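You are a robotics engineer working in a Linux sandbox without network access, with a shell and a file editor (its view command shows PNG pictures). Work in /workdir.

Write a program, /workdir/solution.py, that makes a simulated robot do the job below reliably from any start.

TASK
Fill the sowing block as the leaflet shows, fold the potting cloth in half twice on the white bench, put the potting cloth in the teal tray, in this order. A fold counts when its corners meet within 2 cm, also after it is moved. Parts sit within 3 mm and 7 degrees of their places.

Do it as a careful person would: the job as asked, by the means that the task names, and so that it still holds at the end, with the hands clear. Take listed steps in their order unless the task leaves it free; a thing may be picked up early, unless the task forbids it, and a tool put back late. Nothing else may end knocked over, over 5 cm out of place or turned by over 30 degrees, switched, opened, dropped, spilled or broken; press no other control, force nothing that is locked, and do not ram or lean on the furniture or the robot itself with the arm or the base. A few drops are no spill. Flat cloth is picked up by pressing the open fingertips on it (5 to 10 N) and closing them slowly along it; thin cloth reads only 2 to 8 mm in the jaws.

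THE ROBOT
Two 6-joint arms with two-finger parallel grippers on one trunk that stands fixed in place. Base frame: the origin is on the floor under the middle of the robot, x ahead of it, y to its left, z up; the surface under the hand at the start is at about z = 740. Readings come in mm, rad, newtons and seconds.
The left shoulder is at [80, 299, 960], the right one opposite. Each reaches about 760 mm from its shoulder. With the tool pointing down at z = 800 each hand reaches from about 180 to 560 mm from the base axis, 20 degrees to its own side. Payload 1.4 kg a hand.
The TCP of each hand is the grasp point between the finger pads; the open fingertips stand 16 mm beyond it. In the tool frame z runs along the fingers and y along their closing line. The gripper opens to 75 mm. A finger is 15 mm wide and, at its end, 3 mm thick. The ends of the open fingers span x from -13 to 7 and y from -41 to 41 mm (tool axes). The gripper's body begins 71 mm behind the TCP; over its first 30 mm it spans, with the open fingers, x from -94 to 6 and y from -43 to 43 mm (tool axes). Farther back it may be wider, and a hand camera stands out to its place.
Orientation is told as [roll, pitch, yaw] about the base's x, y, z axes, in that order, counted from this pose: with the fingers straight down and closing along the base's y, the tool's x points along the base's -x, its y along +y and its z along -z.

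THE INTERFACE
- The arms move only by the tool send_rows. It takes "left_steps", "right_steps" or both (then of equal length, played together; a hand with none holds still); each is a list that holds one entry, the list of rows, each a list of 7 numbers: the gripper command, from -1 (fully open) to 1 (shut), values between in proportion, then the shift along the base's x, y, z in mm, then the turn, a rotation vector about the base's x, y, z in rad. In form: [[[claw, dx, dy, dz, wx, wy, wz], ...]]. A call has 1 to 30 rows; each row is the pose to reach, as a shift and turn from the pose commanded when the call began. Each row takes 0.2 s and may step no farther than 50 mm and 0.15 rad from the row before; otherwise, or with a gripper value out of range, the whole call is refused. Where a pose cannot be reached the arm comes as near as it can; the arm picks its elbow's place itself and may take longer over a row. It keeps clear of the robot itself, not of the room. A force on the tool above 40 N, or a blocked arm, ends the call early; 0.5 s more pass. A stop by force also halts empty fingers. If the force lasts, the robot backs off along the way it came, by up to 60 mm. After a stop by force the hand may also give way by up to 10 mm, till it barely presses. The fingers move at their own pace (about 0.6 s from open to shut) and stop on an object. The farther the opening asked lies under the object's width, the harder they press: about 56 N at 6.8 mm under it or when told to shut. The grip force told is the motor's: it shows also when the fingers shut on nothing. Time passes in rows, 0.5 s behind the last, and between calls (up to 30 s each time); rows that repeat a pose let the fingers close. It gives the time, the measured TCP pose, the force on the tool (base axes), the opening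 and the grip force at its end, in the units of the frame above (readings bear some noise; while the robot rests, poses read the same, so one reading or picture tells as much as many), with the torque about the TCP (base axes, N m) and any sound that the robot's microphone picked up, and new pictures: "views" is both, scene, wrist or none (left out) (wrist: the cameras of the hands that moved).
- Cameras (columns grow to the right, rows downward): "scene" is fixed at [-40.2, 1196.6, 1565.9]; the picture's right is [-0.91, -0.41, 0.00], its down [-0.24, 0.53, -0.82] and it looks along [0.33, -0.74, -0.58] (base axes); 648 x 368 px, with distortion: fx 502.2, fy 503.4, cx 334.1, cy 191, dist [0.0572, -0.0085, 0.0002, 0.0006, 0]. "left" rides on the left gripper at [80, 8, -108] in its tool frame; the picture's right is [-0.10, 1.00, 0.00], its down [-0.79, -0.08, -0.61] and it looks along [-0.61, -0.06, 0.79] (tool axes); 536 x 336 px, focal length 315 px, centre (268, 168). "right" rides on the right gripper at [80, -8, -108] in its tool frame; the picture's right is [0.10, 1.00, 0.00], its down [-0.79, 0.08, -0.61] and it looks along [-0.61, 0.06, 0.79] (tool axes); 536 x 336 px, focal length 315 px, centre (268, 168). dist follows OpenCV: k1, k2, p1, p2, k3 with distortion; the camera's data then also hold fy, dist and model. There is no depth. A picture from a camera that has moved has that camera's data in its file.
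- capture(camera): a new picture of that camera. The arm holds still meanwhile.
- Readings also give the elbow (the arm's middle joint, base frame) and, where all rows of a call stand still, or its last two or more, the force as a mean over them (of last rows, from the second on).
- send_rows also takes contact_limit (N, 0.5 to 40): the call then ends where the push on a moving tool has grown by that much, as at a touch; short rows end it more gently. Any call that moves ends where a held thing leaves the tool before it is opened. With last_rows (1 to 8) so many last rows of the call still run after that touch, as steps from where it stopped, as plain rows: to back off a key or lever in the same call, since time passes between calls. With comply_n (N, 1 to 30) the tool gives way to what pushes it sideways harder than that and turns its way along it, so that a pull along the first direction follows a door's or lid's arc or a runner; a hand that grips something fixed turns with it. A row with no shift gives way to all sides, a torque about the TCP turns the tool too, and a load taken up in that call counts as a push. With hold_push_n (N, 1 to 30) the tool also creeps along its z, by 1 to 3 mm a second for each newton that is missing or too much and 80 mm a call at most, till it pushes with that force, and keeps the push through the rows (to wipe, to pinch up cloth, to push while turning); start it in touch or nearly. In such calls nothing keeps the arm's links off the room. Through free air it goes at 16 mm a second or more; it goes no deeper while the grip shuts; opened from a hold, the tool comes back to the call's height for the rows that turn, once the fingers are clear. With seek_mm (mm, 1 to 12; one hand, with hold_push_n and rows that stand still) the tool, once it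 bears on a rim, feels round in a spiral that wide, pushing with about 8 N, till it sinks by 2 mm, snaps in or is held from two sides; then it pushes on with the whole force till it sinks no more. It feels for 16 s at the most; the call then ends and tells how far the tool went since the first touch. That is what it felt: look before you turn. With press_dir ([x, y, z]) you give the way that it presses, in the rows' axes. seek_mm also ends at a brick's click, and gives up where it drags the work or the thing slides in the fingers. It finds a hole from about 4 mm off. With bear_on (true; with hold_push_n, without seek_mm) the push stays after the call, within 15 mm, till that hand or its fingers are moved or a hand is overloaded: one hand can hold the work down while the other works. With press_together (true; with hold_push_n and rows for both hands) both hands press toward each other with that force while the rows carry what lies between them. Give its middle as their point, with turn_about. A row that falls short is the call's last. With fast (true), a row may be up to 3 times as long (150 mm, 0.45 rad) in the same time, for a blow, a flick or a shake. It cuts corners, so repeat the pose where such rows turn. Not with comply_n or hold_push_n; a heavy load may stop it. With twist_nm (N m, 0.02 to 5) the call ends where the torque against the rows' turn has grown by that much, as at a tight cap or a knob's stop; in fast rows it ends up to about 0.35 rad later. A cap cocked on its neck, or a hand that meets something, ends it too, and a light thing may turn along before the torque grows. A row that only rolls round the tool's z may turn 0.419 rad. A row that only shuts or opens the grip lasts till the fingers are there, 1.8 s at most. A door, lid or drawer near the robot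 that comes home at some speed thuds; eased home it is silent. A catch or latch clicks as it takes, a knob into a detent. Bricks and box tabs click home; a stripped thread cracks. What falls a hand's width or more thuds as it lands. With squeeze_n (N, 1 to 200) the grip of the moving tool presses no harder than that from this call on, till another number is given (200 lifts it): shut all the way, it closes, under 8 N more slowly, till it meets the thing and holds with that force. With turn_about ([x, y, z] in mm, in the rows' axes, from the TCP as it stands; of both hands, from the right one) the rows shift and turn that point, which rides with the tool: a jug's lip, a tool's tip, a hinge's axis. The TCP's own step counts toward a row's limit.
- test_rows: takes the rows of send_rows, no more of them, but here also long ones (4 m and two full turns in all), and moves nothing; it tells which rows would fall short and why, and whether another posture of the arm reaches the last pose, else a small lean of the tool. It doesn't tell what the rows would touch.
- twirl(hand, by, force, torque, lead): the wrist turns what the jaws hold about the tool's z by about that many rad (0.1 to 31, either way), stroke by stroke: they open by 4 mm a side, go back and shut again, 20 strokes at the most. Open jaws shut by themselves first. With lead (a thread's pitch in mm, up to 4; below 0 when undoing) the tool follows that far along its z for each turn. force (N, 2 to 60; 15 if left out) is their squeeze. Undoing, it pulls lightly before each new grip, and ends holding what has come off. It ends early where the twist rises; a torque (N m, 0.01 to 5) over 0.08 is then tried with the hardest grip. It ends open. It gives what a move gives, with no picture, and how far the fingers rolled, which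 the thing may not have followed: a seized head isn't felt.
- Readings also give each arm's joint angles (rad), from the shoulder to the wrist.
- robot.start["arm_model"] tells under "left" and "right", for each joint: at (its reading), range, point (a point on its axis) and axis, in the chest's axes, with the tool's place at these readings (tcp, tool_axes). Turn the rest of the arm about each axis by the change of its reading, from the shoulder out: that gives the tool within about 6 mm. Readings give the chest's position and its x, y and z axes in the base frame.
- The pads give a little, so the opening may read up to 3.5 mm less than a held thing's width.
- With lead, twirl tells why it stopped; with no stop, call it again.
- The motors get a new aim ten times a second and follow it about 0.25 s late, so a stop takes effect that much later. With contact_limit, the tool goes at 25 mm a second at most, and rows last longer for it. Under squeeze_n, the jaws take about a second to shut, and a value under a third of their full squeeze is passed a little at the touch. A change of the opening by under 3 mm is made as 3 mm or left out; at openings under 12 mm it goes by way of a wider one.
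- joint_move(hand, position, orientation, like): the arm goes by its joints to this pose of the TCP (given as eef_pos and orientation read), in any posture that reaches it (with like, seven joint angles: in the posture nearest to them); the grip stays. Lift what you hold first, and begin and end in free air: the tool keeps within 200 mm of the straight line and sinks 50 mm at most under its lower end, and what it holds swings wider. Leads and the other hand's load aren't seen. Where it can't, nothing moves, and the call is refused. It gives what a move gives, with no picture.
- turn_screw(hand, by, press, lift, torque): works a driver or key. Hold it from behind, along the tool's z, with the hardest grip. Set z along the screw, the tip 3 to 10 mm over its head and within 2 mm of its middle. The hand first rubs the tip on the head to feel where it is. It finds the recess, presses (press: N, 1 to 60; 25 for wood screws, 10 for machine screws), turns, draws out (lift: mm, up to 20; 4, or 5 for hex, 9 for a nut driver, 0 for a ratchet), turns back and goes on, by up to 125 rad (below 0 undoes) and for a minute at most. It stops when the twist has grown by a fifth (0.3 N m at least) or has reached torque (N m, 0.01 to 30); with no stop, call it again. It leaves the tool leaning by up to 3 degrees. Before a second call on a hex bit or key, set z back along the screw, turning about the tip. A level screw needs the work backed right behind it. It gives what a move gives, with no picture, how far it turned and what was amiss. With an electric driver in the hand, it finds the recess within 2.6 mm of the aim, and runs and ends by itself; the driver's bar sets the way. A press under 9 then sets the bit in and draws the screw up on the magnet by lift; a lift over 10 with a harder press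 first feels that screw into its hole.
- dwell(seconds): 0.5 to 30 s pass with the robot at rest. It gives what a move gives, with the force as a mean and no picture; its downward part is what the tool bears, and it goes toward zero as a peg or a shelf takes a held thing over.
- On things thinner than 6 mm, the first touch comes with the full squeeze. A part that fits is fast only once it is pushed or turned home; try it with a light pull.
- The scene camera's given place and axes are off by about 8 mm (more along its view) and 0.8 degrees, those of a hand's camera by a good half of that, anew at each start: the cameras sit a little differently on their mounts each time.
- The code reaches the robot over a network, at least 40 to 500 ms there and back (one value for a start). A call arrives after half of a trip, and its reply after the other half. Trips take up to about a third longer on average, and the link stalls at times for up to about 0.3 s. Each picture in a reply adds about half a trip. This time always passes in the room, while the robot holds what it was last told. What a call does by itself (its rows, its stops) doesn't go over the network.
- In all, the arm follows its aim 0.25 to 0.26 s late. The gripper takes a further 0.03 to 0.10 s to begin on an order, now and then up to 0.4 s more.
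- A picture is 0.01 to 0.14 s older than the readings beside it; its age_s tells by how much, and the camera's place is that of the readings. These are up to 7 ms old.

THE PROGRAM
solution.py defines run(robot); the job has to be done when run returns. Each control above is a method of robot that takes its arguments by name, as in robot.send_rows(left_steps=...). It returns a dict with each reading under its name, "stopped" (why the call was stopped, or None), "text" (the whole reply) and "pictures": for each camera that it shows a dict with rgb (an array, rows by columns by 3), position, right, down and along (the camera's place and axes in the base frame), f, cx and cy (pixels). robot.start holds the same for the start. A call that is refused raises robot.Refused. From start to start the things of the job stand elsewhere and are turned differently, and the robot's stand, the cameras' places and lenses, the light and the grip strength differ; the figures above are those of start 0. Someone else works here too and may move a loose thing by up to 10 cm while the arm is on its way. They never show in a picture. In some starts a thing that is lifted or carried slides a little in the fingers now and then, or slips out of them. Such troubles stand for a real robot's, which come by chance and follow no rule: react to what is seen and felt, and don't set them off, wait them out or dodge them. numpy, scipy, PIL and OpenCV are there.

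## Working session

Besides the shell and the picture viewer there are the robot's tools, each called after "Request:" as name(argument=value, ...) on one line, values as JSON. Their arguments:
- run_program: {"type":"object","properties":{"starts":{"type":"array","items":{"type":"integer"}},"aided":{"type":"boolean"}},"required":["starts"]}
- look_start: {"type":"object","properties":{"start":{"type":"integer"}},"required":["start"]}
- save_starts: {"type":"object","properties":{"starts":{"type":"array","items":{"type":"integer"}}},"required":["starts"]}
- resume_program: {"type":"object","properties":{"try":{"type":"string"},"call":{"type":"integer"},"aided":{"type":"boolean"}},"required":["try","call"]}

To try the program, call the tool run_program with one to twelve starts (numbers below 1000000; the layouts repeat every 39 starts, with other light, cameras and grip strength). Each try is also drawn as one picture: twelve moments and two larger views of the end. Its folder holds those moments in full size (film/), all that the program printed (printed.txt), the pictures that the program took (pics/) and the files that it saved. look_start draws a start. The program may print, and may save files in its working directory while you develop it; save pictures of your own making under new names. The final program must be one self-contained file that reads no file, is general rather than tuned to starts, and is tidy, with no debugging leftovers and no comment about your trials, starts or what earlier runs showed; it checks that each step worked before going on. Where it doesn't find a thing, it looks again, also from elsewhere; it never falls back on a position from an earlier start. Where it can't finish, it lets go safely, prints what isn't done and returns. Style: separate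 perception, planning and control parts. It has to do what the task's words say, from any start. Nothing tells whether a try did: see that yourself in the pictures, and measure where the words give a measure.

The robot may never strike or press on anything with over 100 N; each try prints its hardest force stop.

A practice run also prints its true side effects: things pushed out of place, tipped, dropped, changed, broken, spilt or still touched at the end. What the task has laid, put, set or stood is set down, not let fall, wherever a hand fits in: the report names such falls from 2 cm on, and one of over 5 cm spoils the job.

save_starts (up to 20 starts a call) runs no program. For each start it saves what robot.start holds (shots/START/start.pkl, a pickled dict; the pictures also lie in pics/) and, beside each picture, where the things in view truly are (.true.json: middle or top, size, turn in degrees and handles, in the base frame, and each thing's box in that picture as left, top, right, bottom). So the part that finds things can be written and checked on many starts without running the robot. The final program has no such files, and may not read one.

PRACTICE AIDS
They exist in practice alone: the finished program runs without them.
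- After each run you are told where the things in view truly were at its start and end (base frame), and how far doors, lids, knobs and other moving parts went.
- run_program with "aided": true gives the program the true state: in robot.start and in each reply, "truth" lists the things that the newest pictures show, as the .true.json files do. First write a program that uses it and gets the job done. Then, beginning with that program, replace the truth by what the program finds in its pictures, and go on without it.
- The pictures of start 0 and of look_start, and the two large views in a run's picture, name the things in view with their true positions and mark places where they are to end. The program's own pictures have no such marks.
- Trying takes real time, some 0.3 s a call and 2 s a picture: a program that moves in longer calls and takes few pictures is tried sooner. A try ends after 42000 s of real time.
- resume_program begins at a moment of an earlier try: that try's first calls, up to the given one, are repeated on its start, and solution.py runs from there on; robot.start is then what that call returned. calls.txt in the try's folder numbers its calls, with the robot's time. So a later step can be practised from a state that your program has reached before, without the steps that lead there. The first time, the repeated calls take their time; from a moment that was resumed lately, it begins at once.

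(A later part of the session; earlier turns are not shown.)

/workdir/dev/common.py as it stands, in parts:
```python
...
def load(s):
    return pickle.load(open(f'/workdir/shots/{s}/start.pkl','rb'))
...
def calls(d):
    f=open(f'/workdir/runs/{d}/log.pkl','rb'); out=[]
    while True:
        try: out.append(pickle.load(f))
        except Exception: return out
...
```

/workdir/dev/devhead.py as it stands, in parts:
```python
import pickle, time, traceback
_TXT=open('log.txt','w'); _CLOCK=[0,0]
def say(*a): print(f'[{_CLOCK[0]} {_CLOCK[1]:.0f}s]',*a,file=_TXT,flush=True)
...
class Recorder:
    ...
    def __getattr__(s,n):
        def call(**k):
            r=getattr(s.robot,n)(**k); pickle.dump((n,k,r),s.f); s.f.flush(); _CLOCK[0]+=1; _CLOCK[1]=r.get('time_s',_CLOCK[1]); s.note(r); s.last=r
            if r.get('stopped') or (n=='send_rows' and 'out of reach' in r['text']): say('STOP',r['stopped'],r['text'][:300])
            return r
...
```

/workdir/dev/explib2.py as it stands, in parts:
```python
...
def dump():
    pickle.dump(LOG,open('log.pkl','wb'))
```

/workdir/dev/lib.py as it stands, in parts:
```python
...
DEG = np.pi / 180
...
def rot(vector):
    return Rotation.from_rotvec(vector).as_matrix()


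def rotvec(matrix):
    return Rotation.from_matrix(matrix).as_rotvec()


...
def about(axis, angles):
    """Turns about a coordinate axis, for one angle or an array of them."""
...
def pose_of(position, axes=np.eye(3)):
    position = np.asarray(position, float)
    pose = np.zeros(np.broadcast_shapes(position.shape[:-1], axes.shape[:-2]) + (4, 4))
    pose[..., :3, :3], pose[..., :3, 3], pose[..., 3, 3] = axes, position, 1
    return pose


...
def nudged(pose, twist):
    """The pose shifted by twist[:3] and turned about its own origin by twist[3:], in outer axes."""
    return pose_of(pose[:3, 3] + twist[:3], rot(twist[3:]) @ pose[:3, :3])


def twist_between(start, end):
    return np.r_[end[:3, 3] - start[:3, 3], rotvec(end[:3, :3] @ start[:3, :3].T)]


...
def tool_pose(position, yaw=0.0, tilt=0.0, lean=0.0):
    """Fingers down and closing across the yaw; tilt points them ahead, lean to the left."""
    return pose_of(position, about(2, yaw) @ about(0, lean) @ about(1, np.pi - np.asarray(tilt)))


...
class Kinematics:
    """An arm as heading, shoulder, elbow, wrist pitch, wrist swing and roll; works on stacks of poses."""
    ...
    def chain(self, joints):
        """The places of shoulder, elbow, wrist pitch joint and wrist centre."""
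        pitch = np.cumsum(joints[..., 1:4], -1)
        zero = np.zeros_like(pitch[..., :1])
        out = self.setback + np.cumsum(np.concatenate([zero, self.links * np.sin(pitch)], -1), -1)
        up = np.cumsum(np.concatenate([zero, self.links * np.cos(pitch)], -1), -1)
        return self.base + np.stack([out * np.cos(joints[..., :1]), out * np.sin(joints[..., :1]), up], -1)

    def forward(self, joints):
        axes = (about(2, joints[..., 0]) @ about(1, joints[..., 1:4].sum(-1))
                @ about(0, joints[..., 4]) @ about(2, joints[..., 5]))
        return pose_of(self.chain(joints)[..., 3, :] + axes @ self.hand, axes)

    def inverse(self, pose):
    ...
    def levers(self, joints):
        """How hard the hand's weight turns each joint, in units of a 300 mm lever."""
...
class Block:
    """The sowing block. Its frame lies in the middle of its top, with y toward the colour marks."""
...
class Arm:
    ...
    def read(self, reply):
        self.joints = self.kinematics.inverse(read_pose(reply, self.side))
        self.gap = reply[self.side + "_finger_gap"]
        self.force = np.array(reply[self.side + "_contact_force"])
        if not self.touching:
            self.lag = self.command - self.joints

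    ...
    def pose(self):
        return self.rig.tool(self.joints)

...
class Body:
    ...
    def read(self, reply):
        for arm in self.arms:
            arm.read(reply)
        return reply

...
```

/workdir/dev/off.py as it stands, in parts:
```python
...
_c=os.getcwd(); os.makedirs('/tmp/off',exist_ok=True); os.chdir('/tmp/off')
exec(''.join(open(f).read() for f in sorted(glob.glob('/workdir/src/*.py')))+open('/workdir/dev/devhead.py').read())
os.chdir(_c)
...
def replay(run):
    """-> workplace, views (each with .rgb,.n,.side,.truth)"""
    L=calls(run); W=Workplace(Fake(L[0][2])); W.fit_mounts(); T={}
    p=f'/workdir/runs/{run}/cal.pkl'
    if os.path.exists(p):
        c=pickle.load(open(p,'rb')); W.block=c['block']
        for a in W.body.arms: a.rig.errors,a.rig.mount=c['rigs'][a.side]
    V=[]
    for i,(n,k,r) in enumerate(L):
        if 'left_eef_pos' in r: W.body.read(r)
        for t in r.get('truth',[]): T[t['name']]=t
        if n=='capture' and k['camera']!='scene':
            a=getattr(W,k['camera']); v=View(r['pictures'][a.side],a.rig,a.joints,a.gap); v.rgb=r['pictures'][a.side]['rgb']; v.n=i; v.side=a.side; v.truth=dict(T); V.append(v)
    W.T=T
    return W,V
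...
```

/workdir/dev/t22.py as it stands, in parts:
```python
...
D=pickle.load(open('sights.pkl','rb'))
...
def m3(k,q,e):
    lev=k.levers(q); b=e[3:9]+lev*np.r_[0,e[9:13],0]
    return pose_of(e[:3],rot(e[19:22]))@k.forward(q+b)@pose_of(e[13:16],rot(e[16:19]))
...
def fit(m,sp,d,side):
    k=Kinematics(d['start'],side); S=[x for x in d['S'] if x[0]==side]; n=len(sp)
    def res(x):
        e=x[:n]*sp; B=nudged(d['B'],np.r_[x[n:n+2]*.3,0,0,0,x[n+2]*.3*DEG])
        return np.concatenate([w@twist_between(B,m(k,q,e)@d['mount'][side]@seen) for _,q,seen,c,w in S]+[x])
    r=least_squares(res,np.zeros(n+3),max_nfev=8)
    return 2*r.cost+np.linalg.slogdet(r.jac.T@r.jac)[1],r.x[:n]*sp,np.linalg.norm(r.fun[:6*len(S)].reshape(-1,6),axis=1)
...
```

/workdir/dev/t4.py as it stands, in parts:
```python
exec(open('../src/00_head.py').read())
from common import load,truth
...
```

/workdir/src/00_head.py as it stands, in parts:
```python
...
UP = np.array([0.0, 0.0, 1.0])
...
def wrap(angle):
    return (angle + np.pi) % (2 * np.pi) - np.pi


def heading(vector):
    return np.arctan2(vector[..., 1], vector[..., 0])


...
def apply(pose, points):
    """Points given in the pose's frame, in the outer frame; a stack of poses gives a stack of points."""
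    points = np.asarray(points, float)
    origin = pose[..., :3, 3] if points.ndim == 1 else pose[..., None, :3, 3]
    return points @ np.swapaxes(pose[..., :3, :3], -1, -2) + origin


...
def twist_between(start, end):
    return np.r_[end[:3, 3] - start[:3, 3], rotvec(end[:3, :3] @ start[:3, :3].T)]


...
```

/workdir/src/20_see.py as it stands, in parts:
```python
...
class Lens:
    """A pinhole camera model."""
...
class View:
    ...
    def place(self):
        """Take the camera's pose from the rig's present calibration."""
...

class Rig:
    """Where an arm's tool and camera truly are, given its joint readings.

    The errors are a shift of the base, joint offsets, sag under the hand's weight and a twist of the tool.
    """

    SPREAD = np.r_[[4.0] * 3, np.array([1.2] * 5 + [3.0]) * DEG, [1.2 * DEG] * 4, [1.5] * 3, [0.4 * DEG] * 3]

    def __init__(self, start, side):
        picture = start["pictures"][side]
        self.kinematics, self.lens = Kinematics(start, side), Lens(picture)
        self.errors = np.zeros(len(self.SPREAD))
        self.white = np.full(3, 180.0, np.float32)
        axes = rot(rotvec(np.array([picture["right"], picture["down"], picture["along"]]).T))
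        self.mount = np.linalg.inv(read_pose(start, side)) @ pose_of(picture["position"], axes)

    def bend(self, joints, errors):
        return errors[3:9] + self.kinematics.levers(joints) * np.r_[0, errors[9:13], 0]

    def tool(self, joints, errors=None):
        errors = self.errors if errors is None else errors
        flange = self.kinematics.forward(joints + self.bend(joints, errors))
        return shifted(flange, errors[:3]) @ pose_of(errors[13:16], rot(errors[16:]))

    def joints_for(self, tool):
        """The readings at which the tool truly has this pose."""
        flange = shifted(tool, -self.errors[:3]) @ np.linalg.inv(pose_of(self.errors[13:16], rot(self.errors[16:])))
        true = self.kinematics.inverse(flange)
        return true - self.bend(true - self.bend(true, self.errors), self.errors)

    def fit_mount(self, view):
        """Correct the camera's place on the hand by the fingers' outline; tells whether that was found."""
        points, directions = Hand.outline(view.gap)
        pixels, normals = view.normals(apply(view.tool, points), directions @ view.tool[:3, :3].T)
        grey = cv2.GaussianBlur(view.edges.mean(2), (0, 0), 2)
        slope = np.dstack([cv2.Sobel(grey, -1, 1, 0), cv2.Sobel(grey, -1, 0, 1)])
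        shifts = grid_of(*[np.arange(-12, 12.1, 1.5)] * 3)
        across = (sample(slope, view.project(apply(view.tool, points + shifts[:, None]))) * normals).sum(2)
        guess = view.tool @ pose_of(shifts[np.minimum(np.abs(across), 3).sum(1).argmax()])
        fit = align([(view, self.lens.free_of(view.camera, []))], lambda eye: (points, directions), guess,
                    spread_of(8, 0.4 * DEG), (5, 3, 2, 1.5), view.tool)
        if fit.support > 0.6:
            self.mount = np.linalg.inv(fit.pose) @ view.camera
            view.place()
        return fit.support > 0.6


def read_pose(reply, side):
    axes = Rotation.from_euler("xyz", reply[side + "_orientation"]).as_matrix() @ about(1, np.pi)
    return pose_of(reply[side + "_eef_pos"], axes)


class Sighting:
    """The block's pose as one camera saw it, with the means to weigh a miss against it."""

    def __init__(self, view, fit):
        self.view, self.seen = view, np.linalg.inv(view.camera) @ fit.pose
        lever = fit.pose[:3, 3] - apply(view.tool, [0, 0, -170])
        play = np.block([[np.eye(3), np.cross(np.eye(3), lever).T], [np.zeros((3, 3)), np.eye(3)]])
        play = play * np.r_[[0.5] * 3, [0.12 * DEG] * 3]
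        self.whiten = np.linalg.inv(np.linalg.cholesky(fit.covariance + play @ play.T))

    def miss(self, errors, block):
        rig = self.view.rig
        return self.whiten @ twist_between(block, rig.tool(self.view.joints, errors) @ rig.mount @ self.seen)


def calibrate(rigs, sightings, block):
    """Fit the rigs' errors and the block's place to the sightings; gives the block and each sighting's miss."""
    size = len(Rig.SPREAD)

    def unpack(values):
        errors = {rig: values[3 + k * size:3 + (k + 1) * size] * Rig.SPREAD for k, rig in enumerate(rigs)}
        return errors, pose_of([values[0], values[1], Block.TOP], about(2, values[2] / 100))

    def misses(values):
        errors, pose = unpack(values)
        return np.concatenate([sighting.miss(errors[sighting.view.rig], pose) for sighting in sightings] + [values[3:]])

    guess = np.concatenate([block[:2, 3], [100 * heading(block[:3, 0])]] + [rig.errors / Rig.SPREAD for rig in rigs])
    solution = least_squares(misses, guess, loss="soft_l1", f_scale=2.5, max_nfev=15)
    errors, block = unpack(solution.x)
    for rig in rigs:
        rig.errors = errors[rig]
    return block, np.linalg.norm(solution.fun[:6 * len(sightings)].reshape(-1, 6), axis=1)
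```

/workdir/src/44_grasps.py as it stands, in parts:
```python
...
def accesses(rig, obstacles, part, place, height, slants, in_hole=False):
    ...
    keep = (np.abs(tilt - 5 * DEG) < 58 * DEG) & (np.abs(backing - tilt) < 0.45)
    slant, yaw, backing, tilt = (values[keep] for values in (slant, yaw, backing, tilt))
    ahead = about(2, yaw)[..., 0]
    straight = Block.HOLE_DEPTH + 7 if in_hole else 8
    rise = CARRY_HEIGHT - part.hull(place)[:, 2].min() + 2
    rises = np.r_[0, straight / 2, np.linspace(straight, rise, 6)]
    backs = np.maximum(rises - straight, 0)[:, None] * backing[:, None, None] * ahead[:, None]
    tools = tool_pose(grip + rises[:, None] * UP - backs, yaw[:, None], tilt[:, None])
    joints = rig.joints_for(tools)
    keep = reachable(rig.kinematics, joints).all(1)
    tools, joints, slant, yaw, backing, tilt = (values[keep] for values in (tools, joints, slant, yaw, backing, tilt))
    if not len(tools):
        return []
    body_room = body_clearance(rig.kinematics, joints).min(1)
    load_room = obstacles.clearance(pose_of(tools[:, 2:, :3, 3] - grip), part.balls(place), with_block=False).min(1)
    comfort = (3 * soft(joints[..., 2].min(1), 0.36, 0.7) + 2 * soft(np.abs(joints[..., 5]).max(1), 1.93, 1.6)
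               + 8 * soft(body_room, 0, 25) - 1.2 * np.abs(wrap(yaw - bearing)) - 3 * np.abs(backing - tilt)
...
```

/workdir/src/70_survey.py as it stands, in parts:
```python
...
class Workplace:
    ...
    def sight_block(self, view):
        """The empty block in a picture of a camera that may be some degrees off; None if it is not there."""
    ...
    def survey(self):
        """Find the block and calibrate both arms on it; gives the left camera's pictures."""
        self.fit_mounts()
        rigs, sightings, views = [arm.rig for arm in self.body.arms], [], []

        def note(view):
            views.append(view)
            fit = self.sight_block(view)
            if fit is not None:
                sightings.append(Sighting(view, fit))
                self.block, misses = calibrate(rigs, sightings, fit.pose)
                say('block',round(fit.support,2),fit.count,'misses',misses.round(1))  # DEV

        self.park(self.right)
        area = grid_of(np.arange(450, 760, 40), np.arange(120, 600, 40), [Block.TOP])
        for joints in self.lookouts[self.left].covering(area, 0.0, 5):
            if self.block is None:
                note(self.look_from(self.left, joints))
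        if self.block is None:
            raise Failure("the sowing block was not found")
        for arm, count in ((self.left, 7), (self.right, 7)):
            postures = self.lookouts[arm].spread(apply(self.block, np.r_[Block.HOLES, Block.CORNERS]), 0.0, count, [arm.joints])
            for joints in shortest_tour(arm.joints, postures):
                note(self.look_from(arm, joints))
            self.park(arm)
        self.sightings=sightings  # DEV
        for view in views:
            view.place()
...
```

```bash
cd /workdir/dev && cat > t27.py <<'E'
from t22 import *
from common import scatter
rows=np.load('/tmp/rows.npy'); d=D[4]; k=Kinematics(d['start'],'left'); Q=rows[:,1:7]
T=[nudged(k.forward(r[1:7]),np.r_[about(2,r[1])@r[7:10],about(2,r[1])@r[10:13]*DEG]) for r in rows]
sp=np.r_[[15.]*3,np.array([2,2,2,8,2,3])*DEG,[1.5*DEG]*4,[1.5]*3,[.4*DEG]*3,[1*DEG]*3]
def R(x): return np.array([twist_between(m3(k,q,x*sp),t)/[1,1,1,DEG,DEG,DEG] for q,t in zip(Q,T)])
r=least_squares(lambda x:np.r_[(R(x)/[1,1,1,.2,.2,.2]).ravel(),x],np.zeros(22),loss='cauchy'); e=r.x*sp
np.set_printoptions(precision=1); print(e[:3],e[3:13]/DEG,e[13:16],e[16:]/DEG)
P=k.forward(Q)[:,:3,3]; E=R(r.x); C=k.chain(Q)
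for i in np.argsort(C[:,3,0])[::-1][:22]: print(int(rows[i,0]),P[i].round(),C[i,3].round(),Q[i].round(2).tolist(),E[i])
print(np.sqrt((E[np.argsort(C[:,3,0])[:24]]**2).mean(0)))
E
python3 t27.py
```

```text
[33.1  1.  -8.5] [ 0.7 -0.5 -0.4  6.6  1.3 -1.3  0.6  0.1  1.   4.3] [ 0.8 -0.3  0.3] [-0.1 -0.  -0.   0.2 -0.6  0. ]
320 [592. 313. 915.] [ 558.  308. 1083.] [0.02, 0.82, 0.71, 1.16, -0.02, 0.03] [-7.2 -9.1  0.6 -0.1  0.3 -1.2]
416 [586. 303. 916.] [ 552.  300. 1084.] [-0.0, 0.79, 0.76, 1.13, -0.01, 0.02] [-6.  -7.   0.7 -0.2  0.2 -0.9]
16 [541. 365. 894.] [ 552.  365. 1066.] [0.13, 0.92, 0.57, 1.46, 0.03, 0.13] [ -9.3 -10.7   0.1  -0.1   0.4  -1.3]
168 [521. 256. 896.] [ 533.  251. 1068.] [-0.1, 0.8, 0.79, 1.37, -0.01, 0.03] [-5.9 -4.3  0.5 -0.1  0.1 -0.6]
217 [541. 233. 942.] [ 526.  306. 1097.] [0.01, 0.82, 0.63, 1.65, 0.19, -1.73] [-8.8 -9.5 -0.2  0.   0.1 -1.2]
329 [539. 233. 939.] [ 526.  305. 1095.] [0.01, 0.82, 0.64, 1.65, 0.18, -1.73] [-8.7 -8.7 -0.1 -0.1  0.1 -1.2]
25 [538. 435. 942.] [ 524.  361. 1097.] [0.13, 0.82, 0.63, 1.62, -0.18, 1.88] [ -4.9 -11.3  -0.2  -0.1   0.3  -1.2]
425 [538. 231. 943.] [ 524.  304. 1098.] [0.01, 0.81, 0.65, 1.65, 0.18, -1.74] [-8.1 -7.9 -0.2 -0.1  0.1 -1.2]
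157 [512. 255. 898.] [ 523.  250. 1069.] [-0.11, 0.75, 0.87, 1.33, -0.02, 0.02] [-3.9 -3.7  0.6 -0.   0.  -0.5]
326 [540. 231. 943.] [ 497.  198. 1107.] [-0.23, 0.6, 0.98, 1.18, -0.44, -0.84] [ 1.   1.1  0.4  0.1 -0.1  0.2]
19 [536. 168. 985.] [ 495.  133. 1149.] [-0.37, 0.76, 0.54, 1.54, -0.49, -0.99] [-8.6 -7.6 -0.9  0.1 -0.  -0.8]
238 [484. 370. 985.] [ 495.  369. 1157.] [0.16, 0.66, 0.67, 1.62, 0.03, 0.15] [-3.7 -5.   0.6  0.1  0.3 -0.6]
332 [492. 437. 937.] [ 489.  425. 1108.] [0.28, 0.73, 0.74, 1.66, 0.2, 1.68] [-0.2 -4.8 -1.1 -0.  -0.3 -0.7]
223 [494. 439. 942.] [ 488.  426. 1113.] [0.28, 0.72, 0.74, 1.66, 0.19, 1.68] [-0.2 -4.6 -0.7 -0.  -0.2 -0.6]
220 [535. 366. 937.] [ 484.  368. 1101.] [0.16, 0.47, 1.22, 0.9, 0.09, 0.13] [ 0.8 -0.1  0.5  0.  -0.  -0.1]
214 [483. 232. 940.] [ 474.  213. 1110.] [-0.21, 0.57, 1.0, 1.46, -0.36, -1.23] [ 0.5 -0.3 -0.5 -0.1 -0.2 -0.1]
428 [485. 435. 982.] [ 474.  362. 1137.] [0.15, 0.58, 0.88, 1.64, -0.18, 1.9] [ 1.  -2.5 -0.9 -0.2 -0.1 -0.1]
22 [486. 232. 982.] [ 469.  333. 1120.] [0.08, 0.54, 1.0, 1.57, 0.38, -1.67] [ 1.8 -0.5 -0.4  0.1 -0.1 -0. ]
13 [485. 436. 940.] [ 434.  455. 1103.] [0.39, 0.4, 1.3, 0.99, 0.38, 0.65] [ 0.7  0.3  1.   0.  -0.1  0. ]
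7 [485. 233. 940.] [ 422.  179. 1090.] [-0.32, 0.32, 1.47, 0.9, -0.63, -0.87] [ 1.   0.9 -0.2 -0.  -0.1  0. ]
273 [432. 571. 974.] [ 414.  581. 1145.] [0.67, 0.71, 0.63, 1.61, 0.33, 0.98] [-2.5  0.7  0.7 -0.1  0.1  0.2]
419 [431. 438. 986.] [ 413.  431. 1157.] [0.36, 0.3, 1.22, 1.25, 0.0, 0.0] [0.5 0.1 1.  0.1 0.1 0.1]
[1.2 1.1 0.6 0.1 0.2 0.2]
```

```bash
cd /workdir/dev && python3 - <<'E'
from common import *
L=calls('021_start4')[:440]
for i in (13,16,19,22,25,157,168,217,220,238,273,297,320,326,416):
    r=L[i-1][2]; print(i,r['left_eef_pos'],r['left_contact_force'],r['left_moment'],r['left_elbow'])
print(L[14][2]['text'])
print(L[0][2]['arm_model']['left'])
E
```

```text
13 [485.0, 435.9, 940.1] [-0.3, -0.9, -0.5] [0.01, -0.01, 0.01] [172.9, 346.8, 1203.1]
16 [540.8, 364.8, 894.4] [0.7, 0.3, 0.1] [0.02, 0.04, 0.02] [289.1, 330.1, 1119.1]
19 [535.7, 167.7, 985.3] [-1.3, 0.1, -0.6] [0.0, 0.02, -0.01] [248.1, 228.1, 1152.0]
22 [485.5, 232.3, 982.0] [1.7, 0.4, 0.4] [0.0, 0.01, -0.02] [215.9, 313.1, 1186.1]
25 [538.3, 434.7, 942.2] [-1.1, -0.9, -0.6] [-0.01, 0.01, 0.01] [271.0, 328.0, 1140.0]
157 [512.5, 255.4, 897.9] [-2.2, 0.7, 0.0] [0.04, -0.03, 0.02] [259.0, 278.9, 1153.0]
168 [521.0, 255.7, 896.3] [-2.4, 0.4, -1.2] [-0.02, 0.0, -0.05] [268.1, 278.0, 1143.9]
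217 [541.5, 233.2, 941.9] [-2.7, -1.4, -0.6] [0.03, -0.06, 0.01] [273.1, 302.8, 1140.0]
220 [535.4, 366.4, 936.8] [1.7, 0.7, 0.4] [-0.02, 0.06, -0.01] [199.0, 322.0, 1194.9]
238 [484.0, 369.5, 985.2] [-1.9, -0.2, -0.4] [-0.02, 0.01, 0.05] [240.0, 329.0, 1168.0]
273 [431.6, 570.6, 973.9] [-2.5, -2.3, -2.3] [0.0, -0.02, -0.01] [211.0, 420.0, 1159.9]
297 [430.0, -39.6, 940.7] [0.2, 0.0, -0.3] [-0.04, 0.02, -0.02] [202.1, 141.1, 1139.0]
320 [591.5, 312.8, 914.7] [-1.5, -0.4, -0.6] [0.03, 0.02, 0.01] [274.1, 303.0, 1138.9]
326 [539.8, 231.3, 943.4] [-1.8, 0.3, -0.4] [0.02, -0.02, 0.0] [224.8, 262.0, 1178.1]
416 [586.4, 303.4, 915.9] [-2.5, 0.1, -0.8] [-0.01, -0.02, -0.04] [267.9, 300.0, 1146.2]
time_s: 21.7
left_eef_pos: [540.9, 364.8, 894.5]
left_orientation: [-0.003, -0.193, -0.005]
left_contact_force: [-0.6, -0.4, 0.2]
left_moment: [-0.02, 0.02, -0.01]
left_finger_gap: 0.0
left_gripper_force: 43.0
left_joint angles: [-0.133, 0.925, 0.0, 0.808, 1.216, 1.541, -0.134]
left_elbow: [289.1, 330.1, 1119.1]
right_eef_pos: [269.9, -519.1, 977.5]
right_orientation: [-0.002, -0.099, -0.503]
right_contact_force: [0.5, -0.5, 0.2]
right_moment: [-0.01, -0.01, -0.02]
right_finger_gap: 75.1
right_gripper_force: 0.1
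right_joint angles: [-0.782, 0.19, 0.0, 1.614, 1.241, 1.545, -0.278]
right_elbow: [109.9, -348.9, 1219.2]
left joints allow a turn about the tool's z of: [1.92, -2.269]
chest position: [0.0, 0.2, 960.0]
chest axes: [[1.0, 0.0, 0.0], [0.0, 1.0, 0.0], [0.0, 0.0, 1.0]]
{'at': [-0.86272, 0.05498, 0.0, 1.83277, 1.24704, 1.57987, -0.86638], 'range': [[-2.58309, 3.01942], [-1.53589, 2.05949], [0.0, 0.0], [0.03491, 3.05433], [-1.53589, 1.53589], [0.03491, 3.10669], [-2.05949, 2.05949]], 'point': [[60.0, 300.0, -40.9], [73.0, 315.2, 0.0], [73.0, 315.2, 0.0], [82.5, 326.2, 263.6], [246.0, 517.3, 244.2], [272.0, 547.7, 170.5], [246.2, 518.0, 134.9]], 'axis': [[0.0, 0.0, -1.0], [-0.7596, 0.6503, 0.0], [0.0, 0.0, 0.0], [-0.7596, 0.6503, 0.0], [-0.7596, 0.6503, 0.0], [0.6503, 0.7596, 0.0067], [0.0025, -0.011, 0.9999]], 'slides': [False, False, False, False, False, False, False], 'tcp': [201.9, 519.6, 4.1], 'tool_axes': [[-1.0, 0.0036, 0.0025], [0.0037, 0.9999, 0.011], [-0.0025, 0.011, -0.9999]]}
```

```bash
cd /workdir/dev && cat >> t27.py <<'E'
print()
for i in np.argsort(E[:,1])[:19]:
    print(int(rows[i,0]),'model dq',(k.inverse(m3(k,Q[i],e))-Q[i])/DEG,'true dq',(k.inverse(T[i])-Q[i])/DEG,E[i][[0,1,5]])
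for i in np.argsort(Q[:,2])[:22]:
    if E[i,1]>-2: print(int(rows[i,0]),'model dq',(k.inverse(m3(k,Q[i],e))-Q[i])/DEG,'true dq',(k.inverse(T[i])-Q[i])/DEG,E[i][[0,1,5]])
E
python3 t27.py | tail -n 26
```

```text
16 model dq [  0.1  11.4 -20.6  15.3   1.   -2. ] true dq [-1.1  5.3 -8.7  9.9  1.1 -1.8] [ -9.3 -10.7  -1.3]
217 model dq [  0.3  10.3 -18.   13.8   1.1  -1.8] true dq [ -0.9   6.4 -10.6  10.4   1.   -1.7] [-8.8 -9.5 -1.2]
320 model dq [  0.3   8.3 -13.9  11.9   0.9  -1.7] true dq [-0.6  5.6 -9.1 10.1  1.  -1.5] [-7.2 -9.1 -1.2]
329 model dq [  0.3  10.2 -17.7  13.7   1.1  -1.8] true dq [ -0.7   6.5 -10.7  10.5   1.1  -1.5] [-8.7 -8.7 -1.2]
425 model dq [  0.3   9.8 -17.   13.3   1.1  -1.8] true dq [ -0.6   6.6 -10.8  10.5   1.1  -1.5] [-8.1 -7.9 -1.2]
19 model dq [  1.2  10.7 -18.3  13.7   1.1  -0.8] true dq [ -0.    6.6 -10.2  10.    1.   -1.3] [-8.6 -7.6 -0.8]
416 model dq [  0.4   7.7 -12.5  11.1   0.9  -1.6] true dq [-0.3  5.7 -9.1 10.   1.1 -1.5] [-6.  -7.  -0.9]
238 model dq [ -0.1   7.2 -11.3  10.2   1.   -2.2] true dq [-0.7  5.8 -9.   9.5  0.9 -2.2] [-3.7 -5.  -0.6]
332 model dq [ -0.2   6.6 -10.7   9.7   1.3  -2.4] true dq [-0.8  5.6 -8.5  8.4  1.4 -2.2] [-0.2 -4.8 -0.7]
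223 model dq [ -0.2   6.6 -10.6   9.7   1.3  -2.4] true dq [-0.8  5.7 -8.8  8.6  1.4 -2.3] [-0.2 -4.6 -0.6]
168 model dq [  0.6   7.5 -12.3  11.    0.9  -1.4] true dq [ 0.   5.6 -9.   9.7  1.  -1.5] [-5.9 -4.3 -0.6]
157 model dq [  0.6   6.8 -10.7  10.2   0.9  -1.4] true dq [ 0.1  5.6 -8.9  9.4  1.  -1.4] [-3.9 -3.7 -0.5]
428 model dq [ 0.1  6.  -8.9  8.9  1.4 -2. ] true dq [-0.2  6.  -8.7  8.6  1.6 -2.1] [ 1.  -2.5 -0.1]
264 model dq [ 4.7  2.6 -0.9  2.   0.4  3.1] true dq [ 4.1  2.9 -1.1  2.1  0.4  2.6] [-0.9 -2.4 -0.3]
60 model dq [ 2.1  3.4 -0.5  3.   1.1  0.1] true dq [ 1.5  3.7 -0.7  2.7  0.9 -0.5] [ 1.3 -2.2 -0. ]
258 model dq [-4.8  0.8  0.6  0.6  0.8 -8. ] true dq [-4.6  0.5  0.8  1.1  0.8 -7.8] [-2.1 -1.2  0.1]
461 model dq [-5.4  2.   0.4  1.8 -1.2 -7.2] true dq [-5.3  1.7  0.3  2.4 -1.5 -7.2] [-2.2 -0.9  0.1]
232 model dq [ 2.6  4.1 -1.2  2.2  1.5  0.7] true dq [ 2.5  4.2 -1.3  2.2  1.6  0.7] [ 0.1 -0.8 -0.1]
297 model dq [  2.3   6.9 -10.6   9.5   1.1   0.4] true dq [ 2.3  6.  -8.9  8.4  0.9  0.6] [ 0.3  1.3 -0.1]
273 model dq [-1.1  4.8 -7.2  7.7  1.1 -3.4] true dq [-0.9  4.4 -6.7  7.7  1.2 -3.3] [-2.5  0.7  0.2]
326 model dq [ 0.9  6.2 -8.9  9.   1.1 -1.1] true dq [ 1.   6.4 -9.4  9.2  0.9 -1.2] [1.  1.1 0.2]
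214 model dq [ 0.8  6.1 -8.8  8.8  1.1 -1.3] true dq [ 0.9  6.  -8.5  8.4  1.2 -1.1] [ 0.5 -0.3 -0.1]
22 model dq [ 0.   5.9 -8.6  8.5  1.  -2.1] true dq [-0.1  6.3 -9.2  8.5  0.9 -2.2] [ 1.8 -0.5 -0. ]
220 model dq [-0.1  5.  -6.5  7.6  0.7 -2.1] true dq [-0.1  5.2 -6.9  7.8  0.7 -2. ] [ 0.8 -0.1 -0.1]
419 model dq [-0.8  4.2 -4.8  6.5  0.8 -2.9] true dq [-0.9  4.4 -5.2  6.9  0.6 -3. ] [0.5 0.1 0.1]
54 model dq [-2.   2.3 -2.2  5.   2.  -4.1] true dq [-1.9  2.4 -2.6  5.3  2.  -4.1] [-0.4  1.   0.1]
```

```bash
cd /workdir/dev && cat > t28.py <<'E'
from t22 import *
def jac(k,q):
    F=k.forward(q); G=k.forward(q+np.eye(6)*1e-6)
    return np.c_[G[:,:3,3]-F[:3,3],rotvec(G[:,:3,:3]@F[:3,:3].T)].T/1e-6
def mk(kind,cap=.15,damp=0):
    def m(k,q,e):
        a=e[3:9]+k.levers(q)*np.r_[0,e[9:13],0]
        q0=q+a if 'a' in kind else q
        F=k.forward(q0); G=pose_of([400,300*np.sign(k.base[1]),800])@pose_of(e[:3],rot(e[19:22]))@pose_of([-400,-300*np.sign(k.base[1]),-800])
        if 'l' in kind:
            J=jac(k,q0)/np.r_[[1000]*3,[1]*3][:,None]; t=twist_between(F,G@F)/np.r_[[1000]*3,[1]*3]
            b=J.T@np.linalg.solve(J@J.T+damp**2*np.eye(6),t)
        else: b=k.inverse(G@F)-q0
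        b=b*min(1,cap/(np.abs(b).max()+1e-9)) if 'n' not in kind else b*min(1,cap/(np.linalg.norm(b)+1e-9))
        return k.forward(q+a+b)@pose_of(e[13:16],rot(e[16:19]))
    return m
if __name__=='__main__':
  rows=np.load('/tmp/rows.npy'); d=D[4]; k=Kinematics(d['start'],'left'); Q=rows[:,1:7]
  T=[nudged(k.forward(r[1:7]),np.r_[about(2,r[1])@r[7:10],about(2,r[1])@r[10:13]*DEG]) for r in rows]
  sp=np.r_[[15.]*3,np.array([2,2,2,8,2,3])*DEG,[1.5*DEG]*4,[1.5]*3,[.4*DEG]*3,[1*DEG,DEG,2*DEG]]
  np.set_printoptions(precision=2)
  for kind,cap in (('l',.15),('la',.15),('e',.15),('ea',.15),('en',.19),('ln',.19)):
    def R(x): return np.array([twist_between(mk(kind,cap+x[22]*.03)(k,q,x[:22]*sp),t)/[1,1,1,DEG,DEG,DEG] for q,t in zip(Q,T)])
    x0=np.zeros(23); x0[0]=2; x0[6]=.8
    r=least_squares(lambda x:np.r_[(R(x)/[1,1,1,.2,.2,.2]).ravel(),x],x0,loss='soft_l1',max_nfev=12); e=r.x[:22]*sp
    print(kind,round(r.cost,1),'cap',round(cap+r.x[22]*.03,3),e[:3],e[3:13]/DEG,e[19:]/DEG,'rms',np.sqrt((R(r.x)**2).mean(0)))
E
python3 t28.py
```

```text
l 79.9 cap 0.148 [25.19 16.34  0.2 ] [-2.36  0.03 -0.35  5.96  1.35 -1.41  0.46  0.47  0.71  0.13] [ 0.21 -0.85  3.01] rms [1.32 1.01 0.59 0.15 0.1  0.16]
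la 90.1 cap 0.137 [23.49 20.07 -3.91] [-3.07 -0.14 -0.07  6.1   1.27 -1.25  0.51 -0.16  0.93  1.87] [ 0.17 -0.58  3.85] rms [1.28 1.09 0.76 0.14 0.16 0.16]
e 79.2 cap 0.166 [24.94 16.46 -0.03] [-2.04 -0.16 -0.24  6.08  1.37 -1.51  0.57  0.34  1.91  1.52] [ 0.29 -0.93  2.68] rms [1.12 1.25 0.72 0.12 0.1  0.15]
ea 87.3 cap 0.162 [23.55 16.32 -1.91] [-2.19 -0.26 -0.22  6.09  1.29 -1.47  0.56  0.22  1.35  3.89] [ 0.23 -0.68  2.83] rms [1.27 1.23 0.69 0.11 0.13 0.17]
en 81.5 cap 0.204 [24.9  17.29 -0.33] [-2.16 -0.18 -0.24  6.13  1.36 -1.54  0.59  0.28  1.94  1.57] [ 0.29 -0.93  2.77] rms [1.1  1.31 0.72 0.11 0.1  0.16]
ln 85.4 cap 0.186 [25.21 15.74 -0.  ] [-2.24 -0.02 -0.35  6.02  1.35 -1.47  0.48  0.45  0.69  0.11] [ 0.22 -0.84  2.82] rms [1.32 1.14 0.58 0.14 0.11 0.18]
```

```bash
cd /workdir/dev && cat > t29.py <<'E'
from t22 import *
def m(k,q,e):
    F=k.forward(q); o=np.array([400,300*np.sign(k.base[1]),800])
    G=pose_of(o+e[:3]*1e-3,rot(e[19:22]*1e-3))@pose_of(-o)
    b=(k.inverse(G@F)-q)*1e3; b=b*min(1,.15/(np.abs(b).max()+1e-9))
    return k.forward(q+b+e[3:9]+k.levers(q)*np.r_[0,e[9:13],0])@pose_of(e[13:16],rot(e[16:19]))
sp=np.r_[[15.,10,4],np.array([1.2,.5,.7,3,1.5,3])*DEG,[1.2*DEG]*4,[1.2]*3,[.25*DEG]*3,np.array([.5,.7,1.5])*DEG]
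np.set_printoptions(precision=1); tot=0; E=[];P=[]
for s,d in sorted(D.items()):
    for side in ('left','right'):
        c,e,miss=fit(m,sp,d,side); tot+=c; k=Kinematics(d['start'],side); E.append(e)
        er=[]
        for p in ([400,300,850],[350,200,850],[300,300,950]):
            T=tool_pose(np.array(p)*[1,np.sign(k.base[1]),1]); er.append(twist_between(T,m(k,k.inverse(T),e))[:3])
        P.append(er); print(s,side[0],round(c),e[:3],e[3:13]/DEG,e[19:]/DEG,'tcp',er[0],'max miss',miss.max().round(1))
E=np.array(E)/np.r_[[1]*3,[DEG]*10,[1]*3,[DEG]*6]; np.set_printoptions(precision=2); print(tot,'\n',E.mean(0),'\n',E.std(0),'\n',np.mean(P,0),np.std(P,0))
E
python3 t29.py
```

```text
2 l 99 [14.7  0.3  2.1] [-0.7 -0.2  0.   2.9 -0.8  0.2  0.3  0.7  0.9  0.3] [-0.1 -0.4  0.6] tcp [-1.7 -1.4  2.9] max miss 1.7
2 r 82 [ 9.5 -2.9  2. ] [-0.2 -0.   0.4  2.2 -0.5  3.  -0.   0.3  0.2  0.6] [-0.4 -0.8  0.1] tcp [-5.8  0.1  3.3] max miss 1.7
4 l 122 [25.1 19.7 -0.2] [-2.5 -0.1 -0.2  5.8  1.4 -1.4  0.4  0.4  1.1  0.6] [ 0.3 -0.5  2.8] tcp [-2.  -0.2  2.3] max miss 2.0
4 r 81 [-3.6 -1.7  1.7] [ 0.1 -0.  -0.1 -1.8  0.8  2.9  0.1  0.1  0.3  0.7] [-0.1 -0.5  0.4] tcp [ 2.7 -1.2  0.3] max miss 2.4
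7 l 93 [ 7.  -3.9  2.1] [-0.4 -0.2  0.1  1.3 -2.7 -0.4  0.3  0.2  0.8  0.3] [-0.  -0.3 -0.2] tcp [-1.1  1.3  2. ] max miss 1.8
7 r 80 [2.8 1.  1.6] [ 0.2  0.1  0.2  0.3  1.1 -1.4  0.   0.3  0.4  0.5] [-0.3 -0.5  0.1] tcp [-2.6 -1.7  1.3] max miss 2.0
12 l 106 [ 6.9 -0.7  4.5] [0.2 0.2 0.1 0.8 1.5 3.8 0.3 0.3 1.1 0.5] [ 0.1 -0.6  0.4] tcp [-1.5 -1.   2.6] max miss 2.5
12 r 79 [-9.5 -3.1  2.9] [-0.2 -0.2 -0.1 -2.7 -0.8  0.6  0.1  0.5  0.3  0.7] [-0.4 -0.6  0.1] tcp [-1.  -1.4  1.5] max miss 1.8
16 l 105 [-1.9 -4.1  2.3] [-0.2  0.2 -0.3 -0.1 -1.   2.4  0.4 -0.3  1.5  0.3] [ 0.1 -0.7  0.3] tcp [-0.3 -0.1  1.9] max miss 1.8
16 r 107 [ 24.4 -11.    1.7] [ 1.3  0.2  0.   5.   0.4  5.3  0.4  0.2  1.2 -0.1] [-0.1 -1.1 -0.9] tcp [-0.5 -0.7  2.5] max miss 2.2
23 l 99 [ 5.1 -2.1  1.7] [-0.2 -0.2  0.   1.  -1.9 -3.9  0.3  0.2  1.2  0.7] [-0.1 -0.1 -0. ] tcp [-1.4 -0.6  2.4] max miss 1.7
23 r 58 [ 2.4 -1.6 -0.2] [-0.2  0.   0.   0.7 -1.  -3.8 -0.   0.3  0.3  0.7] [-0.2 -0.2 -0.1] tcp [-3.2 -2.6  0.6] max miss 1.1
30 l 111 [11.9 -0.4  2.3] [ 0.1 -0.2  0.1  1.9  0.3  0.9  0.4  0.6  1.   0. ] [ 0.4 -0.6  0.3] tcp [-0.9 -0.2  2.4] max miss 3.4
30 r 84 [10.3 -3.   2.7] [-0.3 -0.1 -0.2  2.  -0.9  0.7  0.5  0.2  0.7  0.6] [-0.2 -1.2 -0.1] tcp [-0.7 -1.1  2.4] max miss 1.9
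36 l 115 [-7.2  3.3  4.9] [ 0.4 -0.   0.2 -2.5  1.7 -2.   0.3  0.2  1.1  0.2] [ 0.  -0.6  0.2] tcp [-0.3 -0.7  1.9] max miss 2.5
36 r 82 [ 3.1 -4.7  2.2] [-0.3 -0.1  0.1  0.6 -0.5  5.4  0.3  0.1  0.5  0.2] [-0.3 -0.3  0.1] tcp [-0.9 -1.2  1.3] max miss 1.2
1501.3554595221183 
 [ 6.32 -0.93  2.14 -0.18 -0.04  0.03  1.08 -0.17  0.77  0.26  0.25  0.79  0.43  0.74  0.01 -1.16 -0.02  0.02  0.01 -0.09 -0.56  0.26] 
 [9.51 6.12 1.26 0.73 0.14 0.17 2.25 1.23 2.79 0.16 0.22 0.39 0.25 0.5  0.24 0.43 0.09 0.17 0.03 0.21 0.28 0.73] 
 [[-1.33 -0.79  1.99]
 [-0.9  -0.5   1.53]
 [-1.51 -0.77  1.65]] [[1.69 0.86 0.78]
 [1.74 3.53 0.89]
 [1.74 1.15 0.96]]
```

```bash
cd /workdir && python3 - <<'E'
import re
p='src/20_see.py'; s=open(p).read()
a=s.index('class Rig:'); b=s.index('    def fit_mount(self, view):')
s=s[:a]+'''class Rig:
    """Where an arm's tool and camera truly are, given its joint readings.

    The errors are a shift and turn of the workspace, which the joints follow only so far, joint offsets, sag under
    the hand's weight, and a shift and turn of the tool. The tool's place reads about true at the workspace's middle.
    """

    USUAL = np.r_[0, 0, 2, np.array([0, -0.5, 0, *[0] * 6, 0.25, 0.25, 0.8, 0.4]) * DEG, 0.7, 0, -1.1, 0, 0, 0]
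    SPREAD = np.r_[12, 8, 3, np.array([0.3, 0.5, 1, 1, 0.3, 0.3, 2.8, 1.5, 3, 0.3, 0.4, 0.6, 0.7]) * DEG, [0.8] * 3, [0.25 * DEG] * 3]
    FOLLOWED = 0.15

    def __init__(self, start, side):
        picture = start["pictures"][side]
        self.kinematics, self.lens = Kinematics(start, side), Lens(picture)
        self.middle = np.array([400, self.kinematics.base[1], 850])
        self.errors = self.USUAL
        self.white = np.full(3, 180.0, np.float32)
        axes = rot(rotvec(np.array([picture["right"], picture["down"], picture["along"]]).T))
        self.mount = np.linalg.inv(read_pose(start, side)) @ pose_of(picture["position"], axes)

    def bend(self, joints, errors):
        kinematics, small = self.kinematics, 1e-3
        move = pose_of(self.middle + small * errors[:3], rot(small * errors[3:6])) @ pose_of(-self.middle)
        follow = (kinematics.inverse(move @ kinematics.forward(joints)) - joints) / small
        follow *= self.FOLLOWED / np.maximum(np.abs(follow).max(-1, keepdims=True), self.FOLLOWED)
        return follow + errors[6:12] + kinematics.levers(joints) * np.r_[0, errors[12:16], 0]

    def tool(self, joints, errors=None):
        errors = self.errors if errors is None else errors
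        return self.kinematics.forward(joints + self.bend(joints, errors)) @ pose_of(errors[16:19], rot(errors[19:]))

    def joints_for(self, tool, rounds=5):
        """The readings at which the tool truly has this pose."""
        joints = true = self.kinematics.inverse(tool @ np.linalg.inv(pose_of(self.errors[16:19], rot(self.errors[19:]))))
        for _ in range(rounds):
            joints = true - self.bend(joints, self.errors)
        return np.where(true[..., 2:3] > 0.25, joints, true)

'''+s[b:]
a=s.index('class Sighting:')
s=s[:a]+'''class Sighting:
    """The block's pose as one camera saw it, with the means to weigh a miss against it.

    Sightings with the same stay number saw the block at the same place.
    """

    def __init__(self, view, fit, stay):
        self.rig, self.joints, self.stay = view.rig, view.joints, stay
        self.seen = np.linalg.inv(view.tool) @ fit.pose
        lever = fit.pose[:3, 3] - apply(view.tool, [0, 0, -170])
        play = np.block([[np.eye(3), np.cross(np.eye(3), lever).T], [np.zeros((3, 3)), np.eye(3)]])
        play = play * np.r_[[0.5] * 3, [0.12 * DEG] * 3]
        self.whiten = np.linalg.inv(np.linalg.cholesky(fit.covariance + play @ play.T))


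def calibrate(sightings):
    """Fit the rigs' errors and the block's places to the sightings; gives its last place and each sighting's miss."""
    rigs, size = list(dict.fromkeys(sighting.rig for sighting in sightings)), len(Rig.SPREAD)
    joints, seen, whiten, stays = (np.array([getattr(sighting, name) for sighting in sightings])
                                   for name in ("joints", "seen", "whiten", "stay"))
    owners = np.array([rigs.index(sighting.rig) for sighting in sightings])

    def unpack(values):
        scaled, places = values[:size * len(rigs)].reshape(-1, size), values[size * len(rigs):].reshape(-1, 3)
        blocks = pose_of(places * [1, 1, 0] + Block.TOP * UP, about(2, places[:, 2] / 100))
        return Rig.USUAL + scaled * Rig.SPREAD, blocks

    def misses(values):
        errors, blocks = unpack(values)
        tools, middles = np.zeros(seen.shape), []
        for k, rig in enumerate(rigs):
            poses = rig.tool(np.r_[joints[owners == k], [rig.kinematics.inverse(tool_pose(rig.middle))]], errors[k])
            tools[owners == k] = poses[:-1]
            middles.append((poses[-1, :3, 3] - rig.middle - [-1, -1, 2]) / 1.5)
        twists = twist_between(blocks[stays], tools @ seen)
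        return np.concatenate([(whiten @ twists[..., None]).ravel(), *middles, values[:size * len(rigs)]])

    guess = [(rig.errors - Rig.USUAL) / Rig.SPREAD for rig in rigs]
    for k in np.unique(stays, return_index=True)[1]:
        block = sightings[k].rig.tool(joints[k]) @ seen[k]
        guess.append([*block[:2, 3], 100 * heading(block[:3, 0])])
    solution = least_squares(misses, np.concatenate(guess), loss="soft_l1", f_scale=2.5, max_nfev=20)
    errors, blocks = unpack(solution.x)
    for rig, found in zip(rigs, errors):
        rig.errors = found
    return blocks[-1], np.linalg.norm(solution.fun[:6 * len(sightings)].reshape(-1, 6), axis=1)
'''
open(p,'w').write(s)
p='src/00_head.py'; s=open(p).read()
s=s.replace('''    return np.r_[end[:3, 3] - start[:3, 3], rotvec(end[:3, :3] @ start[:3, :3].T)]''','''    turn = end[..., :3, :3] @ np.swapaxes(start[..., :3, :3], -1, -2)
    return np.concatenate([end[..., :3, 3] - start[..., :3, 3], rotvec(turn)], -1)''')
open(p,'w').write(s)
p='src/44_grasps.py'; s=open(p).read()
s=s.replace("joints = rig.joints_for(tools)","joints = rig.joints_for(tools, 2)")
open(p,'w').write(s)
p='src/70_survey.py'; s=open(p).read()
s=s.replace('''        rigs, sightings, views = [arm.rig for arm in self.body.arms], [], []
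''','''        sightings, views = [], []
''').replace('''                sightings.append(Sighting(view, fit))
                self.block, misses = calibrate(rigs, sightings, fit.pose)
''','''                sightings.append(Sighting(view, fit, sightings[-1].stay if sightings else 0))
                self.block, misses = calibrate(sightings)
                if misses[-1] > 7 and len(sightings) > 1:
                    sightings[-1].stay += 1
                    self.block, misses = calibrate(sightings)
''').replace("'misses',misses.round(1))","'stay',sightings[-1].stay,'misses',misses.round(1))")
open(p,'w').write(s)
p='dev/devhead.py'; s=open(p).read()
s=s.replace("            if r.get('stopped')","            if _CLOCK[1]>LIMIT[0]: LIMIT[0]=1e9; raise TimeoutError('dev limit')\n            if r.get('stopped')").replace("_CLOCK=[0,0]","_CLOCK=[0,0]; LIMIT=[1300]")
open(p,'w').write(s)
E
cd dev && python3 - <<'E'
s=open('off.py').read()
s=s.replace("""        for a in W.body.arms: a.rig.errors,a.rig.mount=c['rigs'][a.side]
""","""        for a in W.body.arms:
            a.rig.mount=c['rigs'][a.side][1]
            if len(c['rigs'][a.side][0])==22: a.rig.errors=c['rigs'][a.side][0]
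""")
open('off.py','w').write(s)
E
cat > t30.py <<'E'
# re-run the survey's calibration offline, save cal.pkl
from off import *
import off,time
oc=off.calls
for run in sys.argv[1:]:
    L=oc(run)[:50]; off.calls=lambda r:L; W,V=replay(run); W.block=None; S=[]; t=time.time()
    for a in W.body.arms: a.rig.errors=Rig.USUAL
    for v in V[:15]:
        v.place(); f=W.sight_block(v)
        if f is None: continue
        S.append(Sighting(v,f,S[-1].stay if S else 0)); W.block,m=calibrate(S)
        if m[-1]>7: print('  big',m)
    T=W.T['sowing block']; print(run,round(time.time()-t),W.block[:2,3]-T['centre'][:2],round(wrap(heading(W.block[:3,0])-T['yaw']*DEG)/DEG,1),m.round(1))
    pickle.dump(dict(block=W.block,rigs={a.side:(a.rig.errors,a.rig.mount) for a in W.body.arms}),open(f'/workdir/runs/{run}/cal.pkl','wb'))
    r=W.left.rig; q=W.lookouts[W.left].joints; print('  inv err',np.percentile(np.abs(twist_between(r.tool(r.joints_for(r.tool(q))),r.tool(q))[:,:3]).max(1),[50,99,100]))
E
python3 t30.py 021_start4 021_start16 021_start2 021_start36 021_start23 021_start7 020_start12 020_start30
```

```text
021_start4 6 [-0.21 -0.43] -0.5 [1.6 1.3 1.3 1.5 1.1 1.4 2.  2.2 1.1 0.6 1.5 0.8 2.4 1.5 1.2]
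  inv err [0. 0. 0.]
021_start16 7 [-0.21 -1.04] -0.4 [1.8 2.  1.7 1.6 1.3 1.  1.3 0.9 1.5 1.5 2.2 0.8 1.5 1.4 1.6]
  inv err [0. 0. 0.]
021_start2 7 [-0.07  0.57] 0.2 [0.6 1.6 1.4 0.9 0.7 1.1 1.7 1.5 0.5 1.4 1.6 0.8 1.9 0.9 1.4]
  inv err [0. 0. 0.]
021_start36 6 [ 0.06 -0.29] -0.1 [2.6 1.5 0.9 1.2 2.1 2.6 1.4 1.2 1.3 0.9 1.3 0.6 1.3 1.  0.8]
  inv err [0. 0. 0.]
021_start23 5 [0.21 0.61] 0.1 [1.4 1.7 1.  1.2 1.  0.7 1.5 1.2 1.3 1.6 1.  1.4 1.2 0.5 0.9]
  inv err [0. 0. 0.]
021_start7 4 [-0.26 -0.71] -0.0 [1.1 1.1 0.8 1.2 1.1 1.9 1.  1.1 0.9 2.  1.2 1.4 0.7 0.2]
  inv err [0. 0. 0.]
020_start12 6 [-0.26  0.59] 0.1 [1.  1.  1.2 1.6 2.5 1.7 1.8 2.  1.6 0.6 1.4 1.3 0.5 1.3 0.7]
  inv err [0. 0. 0.]
020_start30 6 [-1.19 -0.18] -0.1 [1.6 1.3 0.8 1.7 1.3 1.4 3.5 1.7 1.3 1.  1.6 1.  1.8 1.2 1.6]
  inv err [0. 0. 0.]
```

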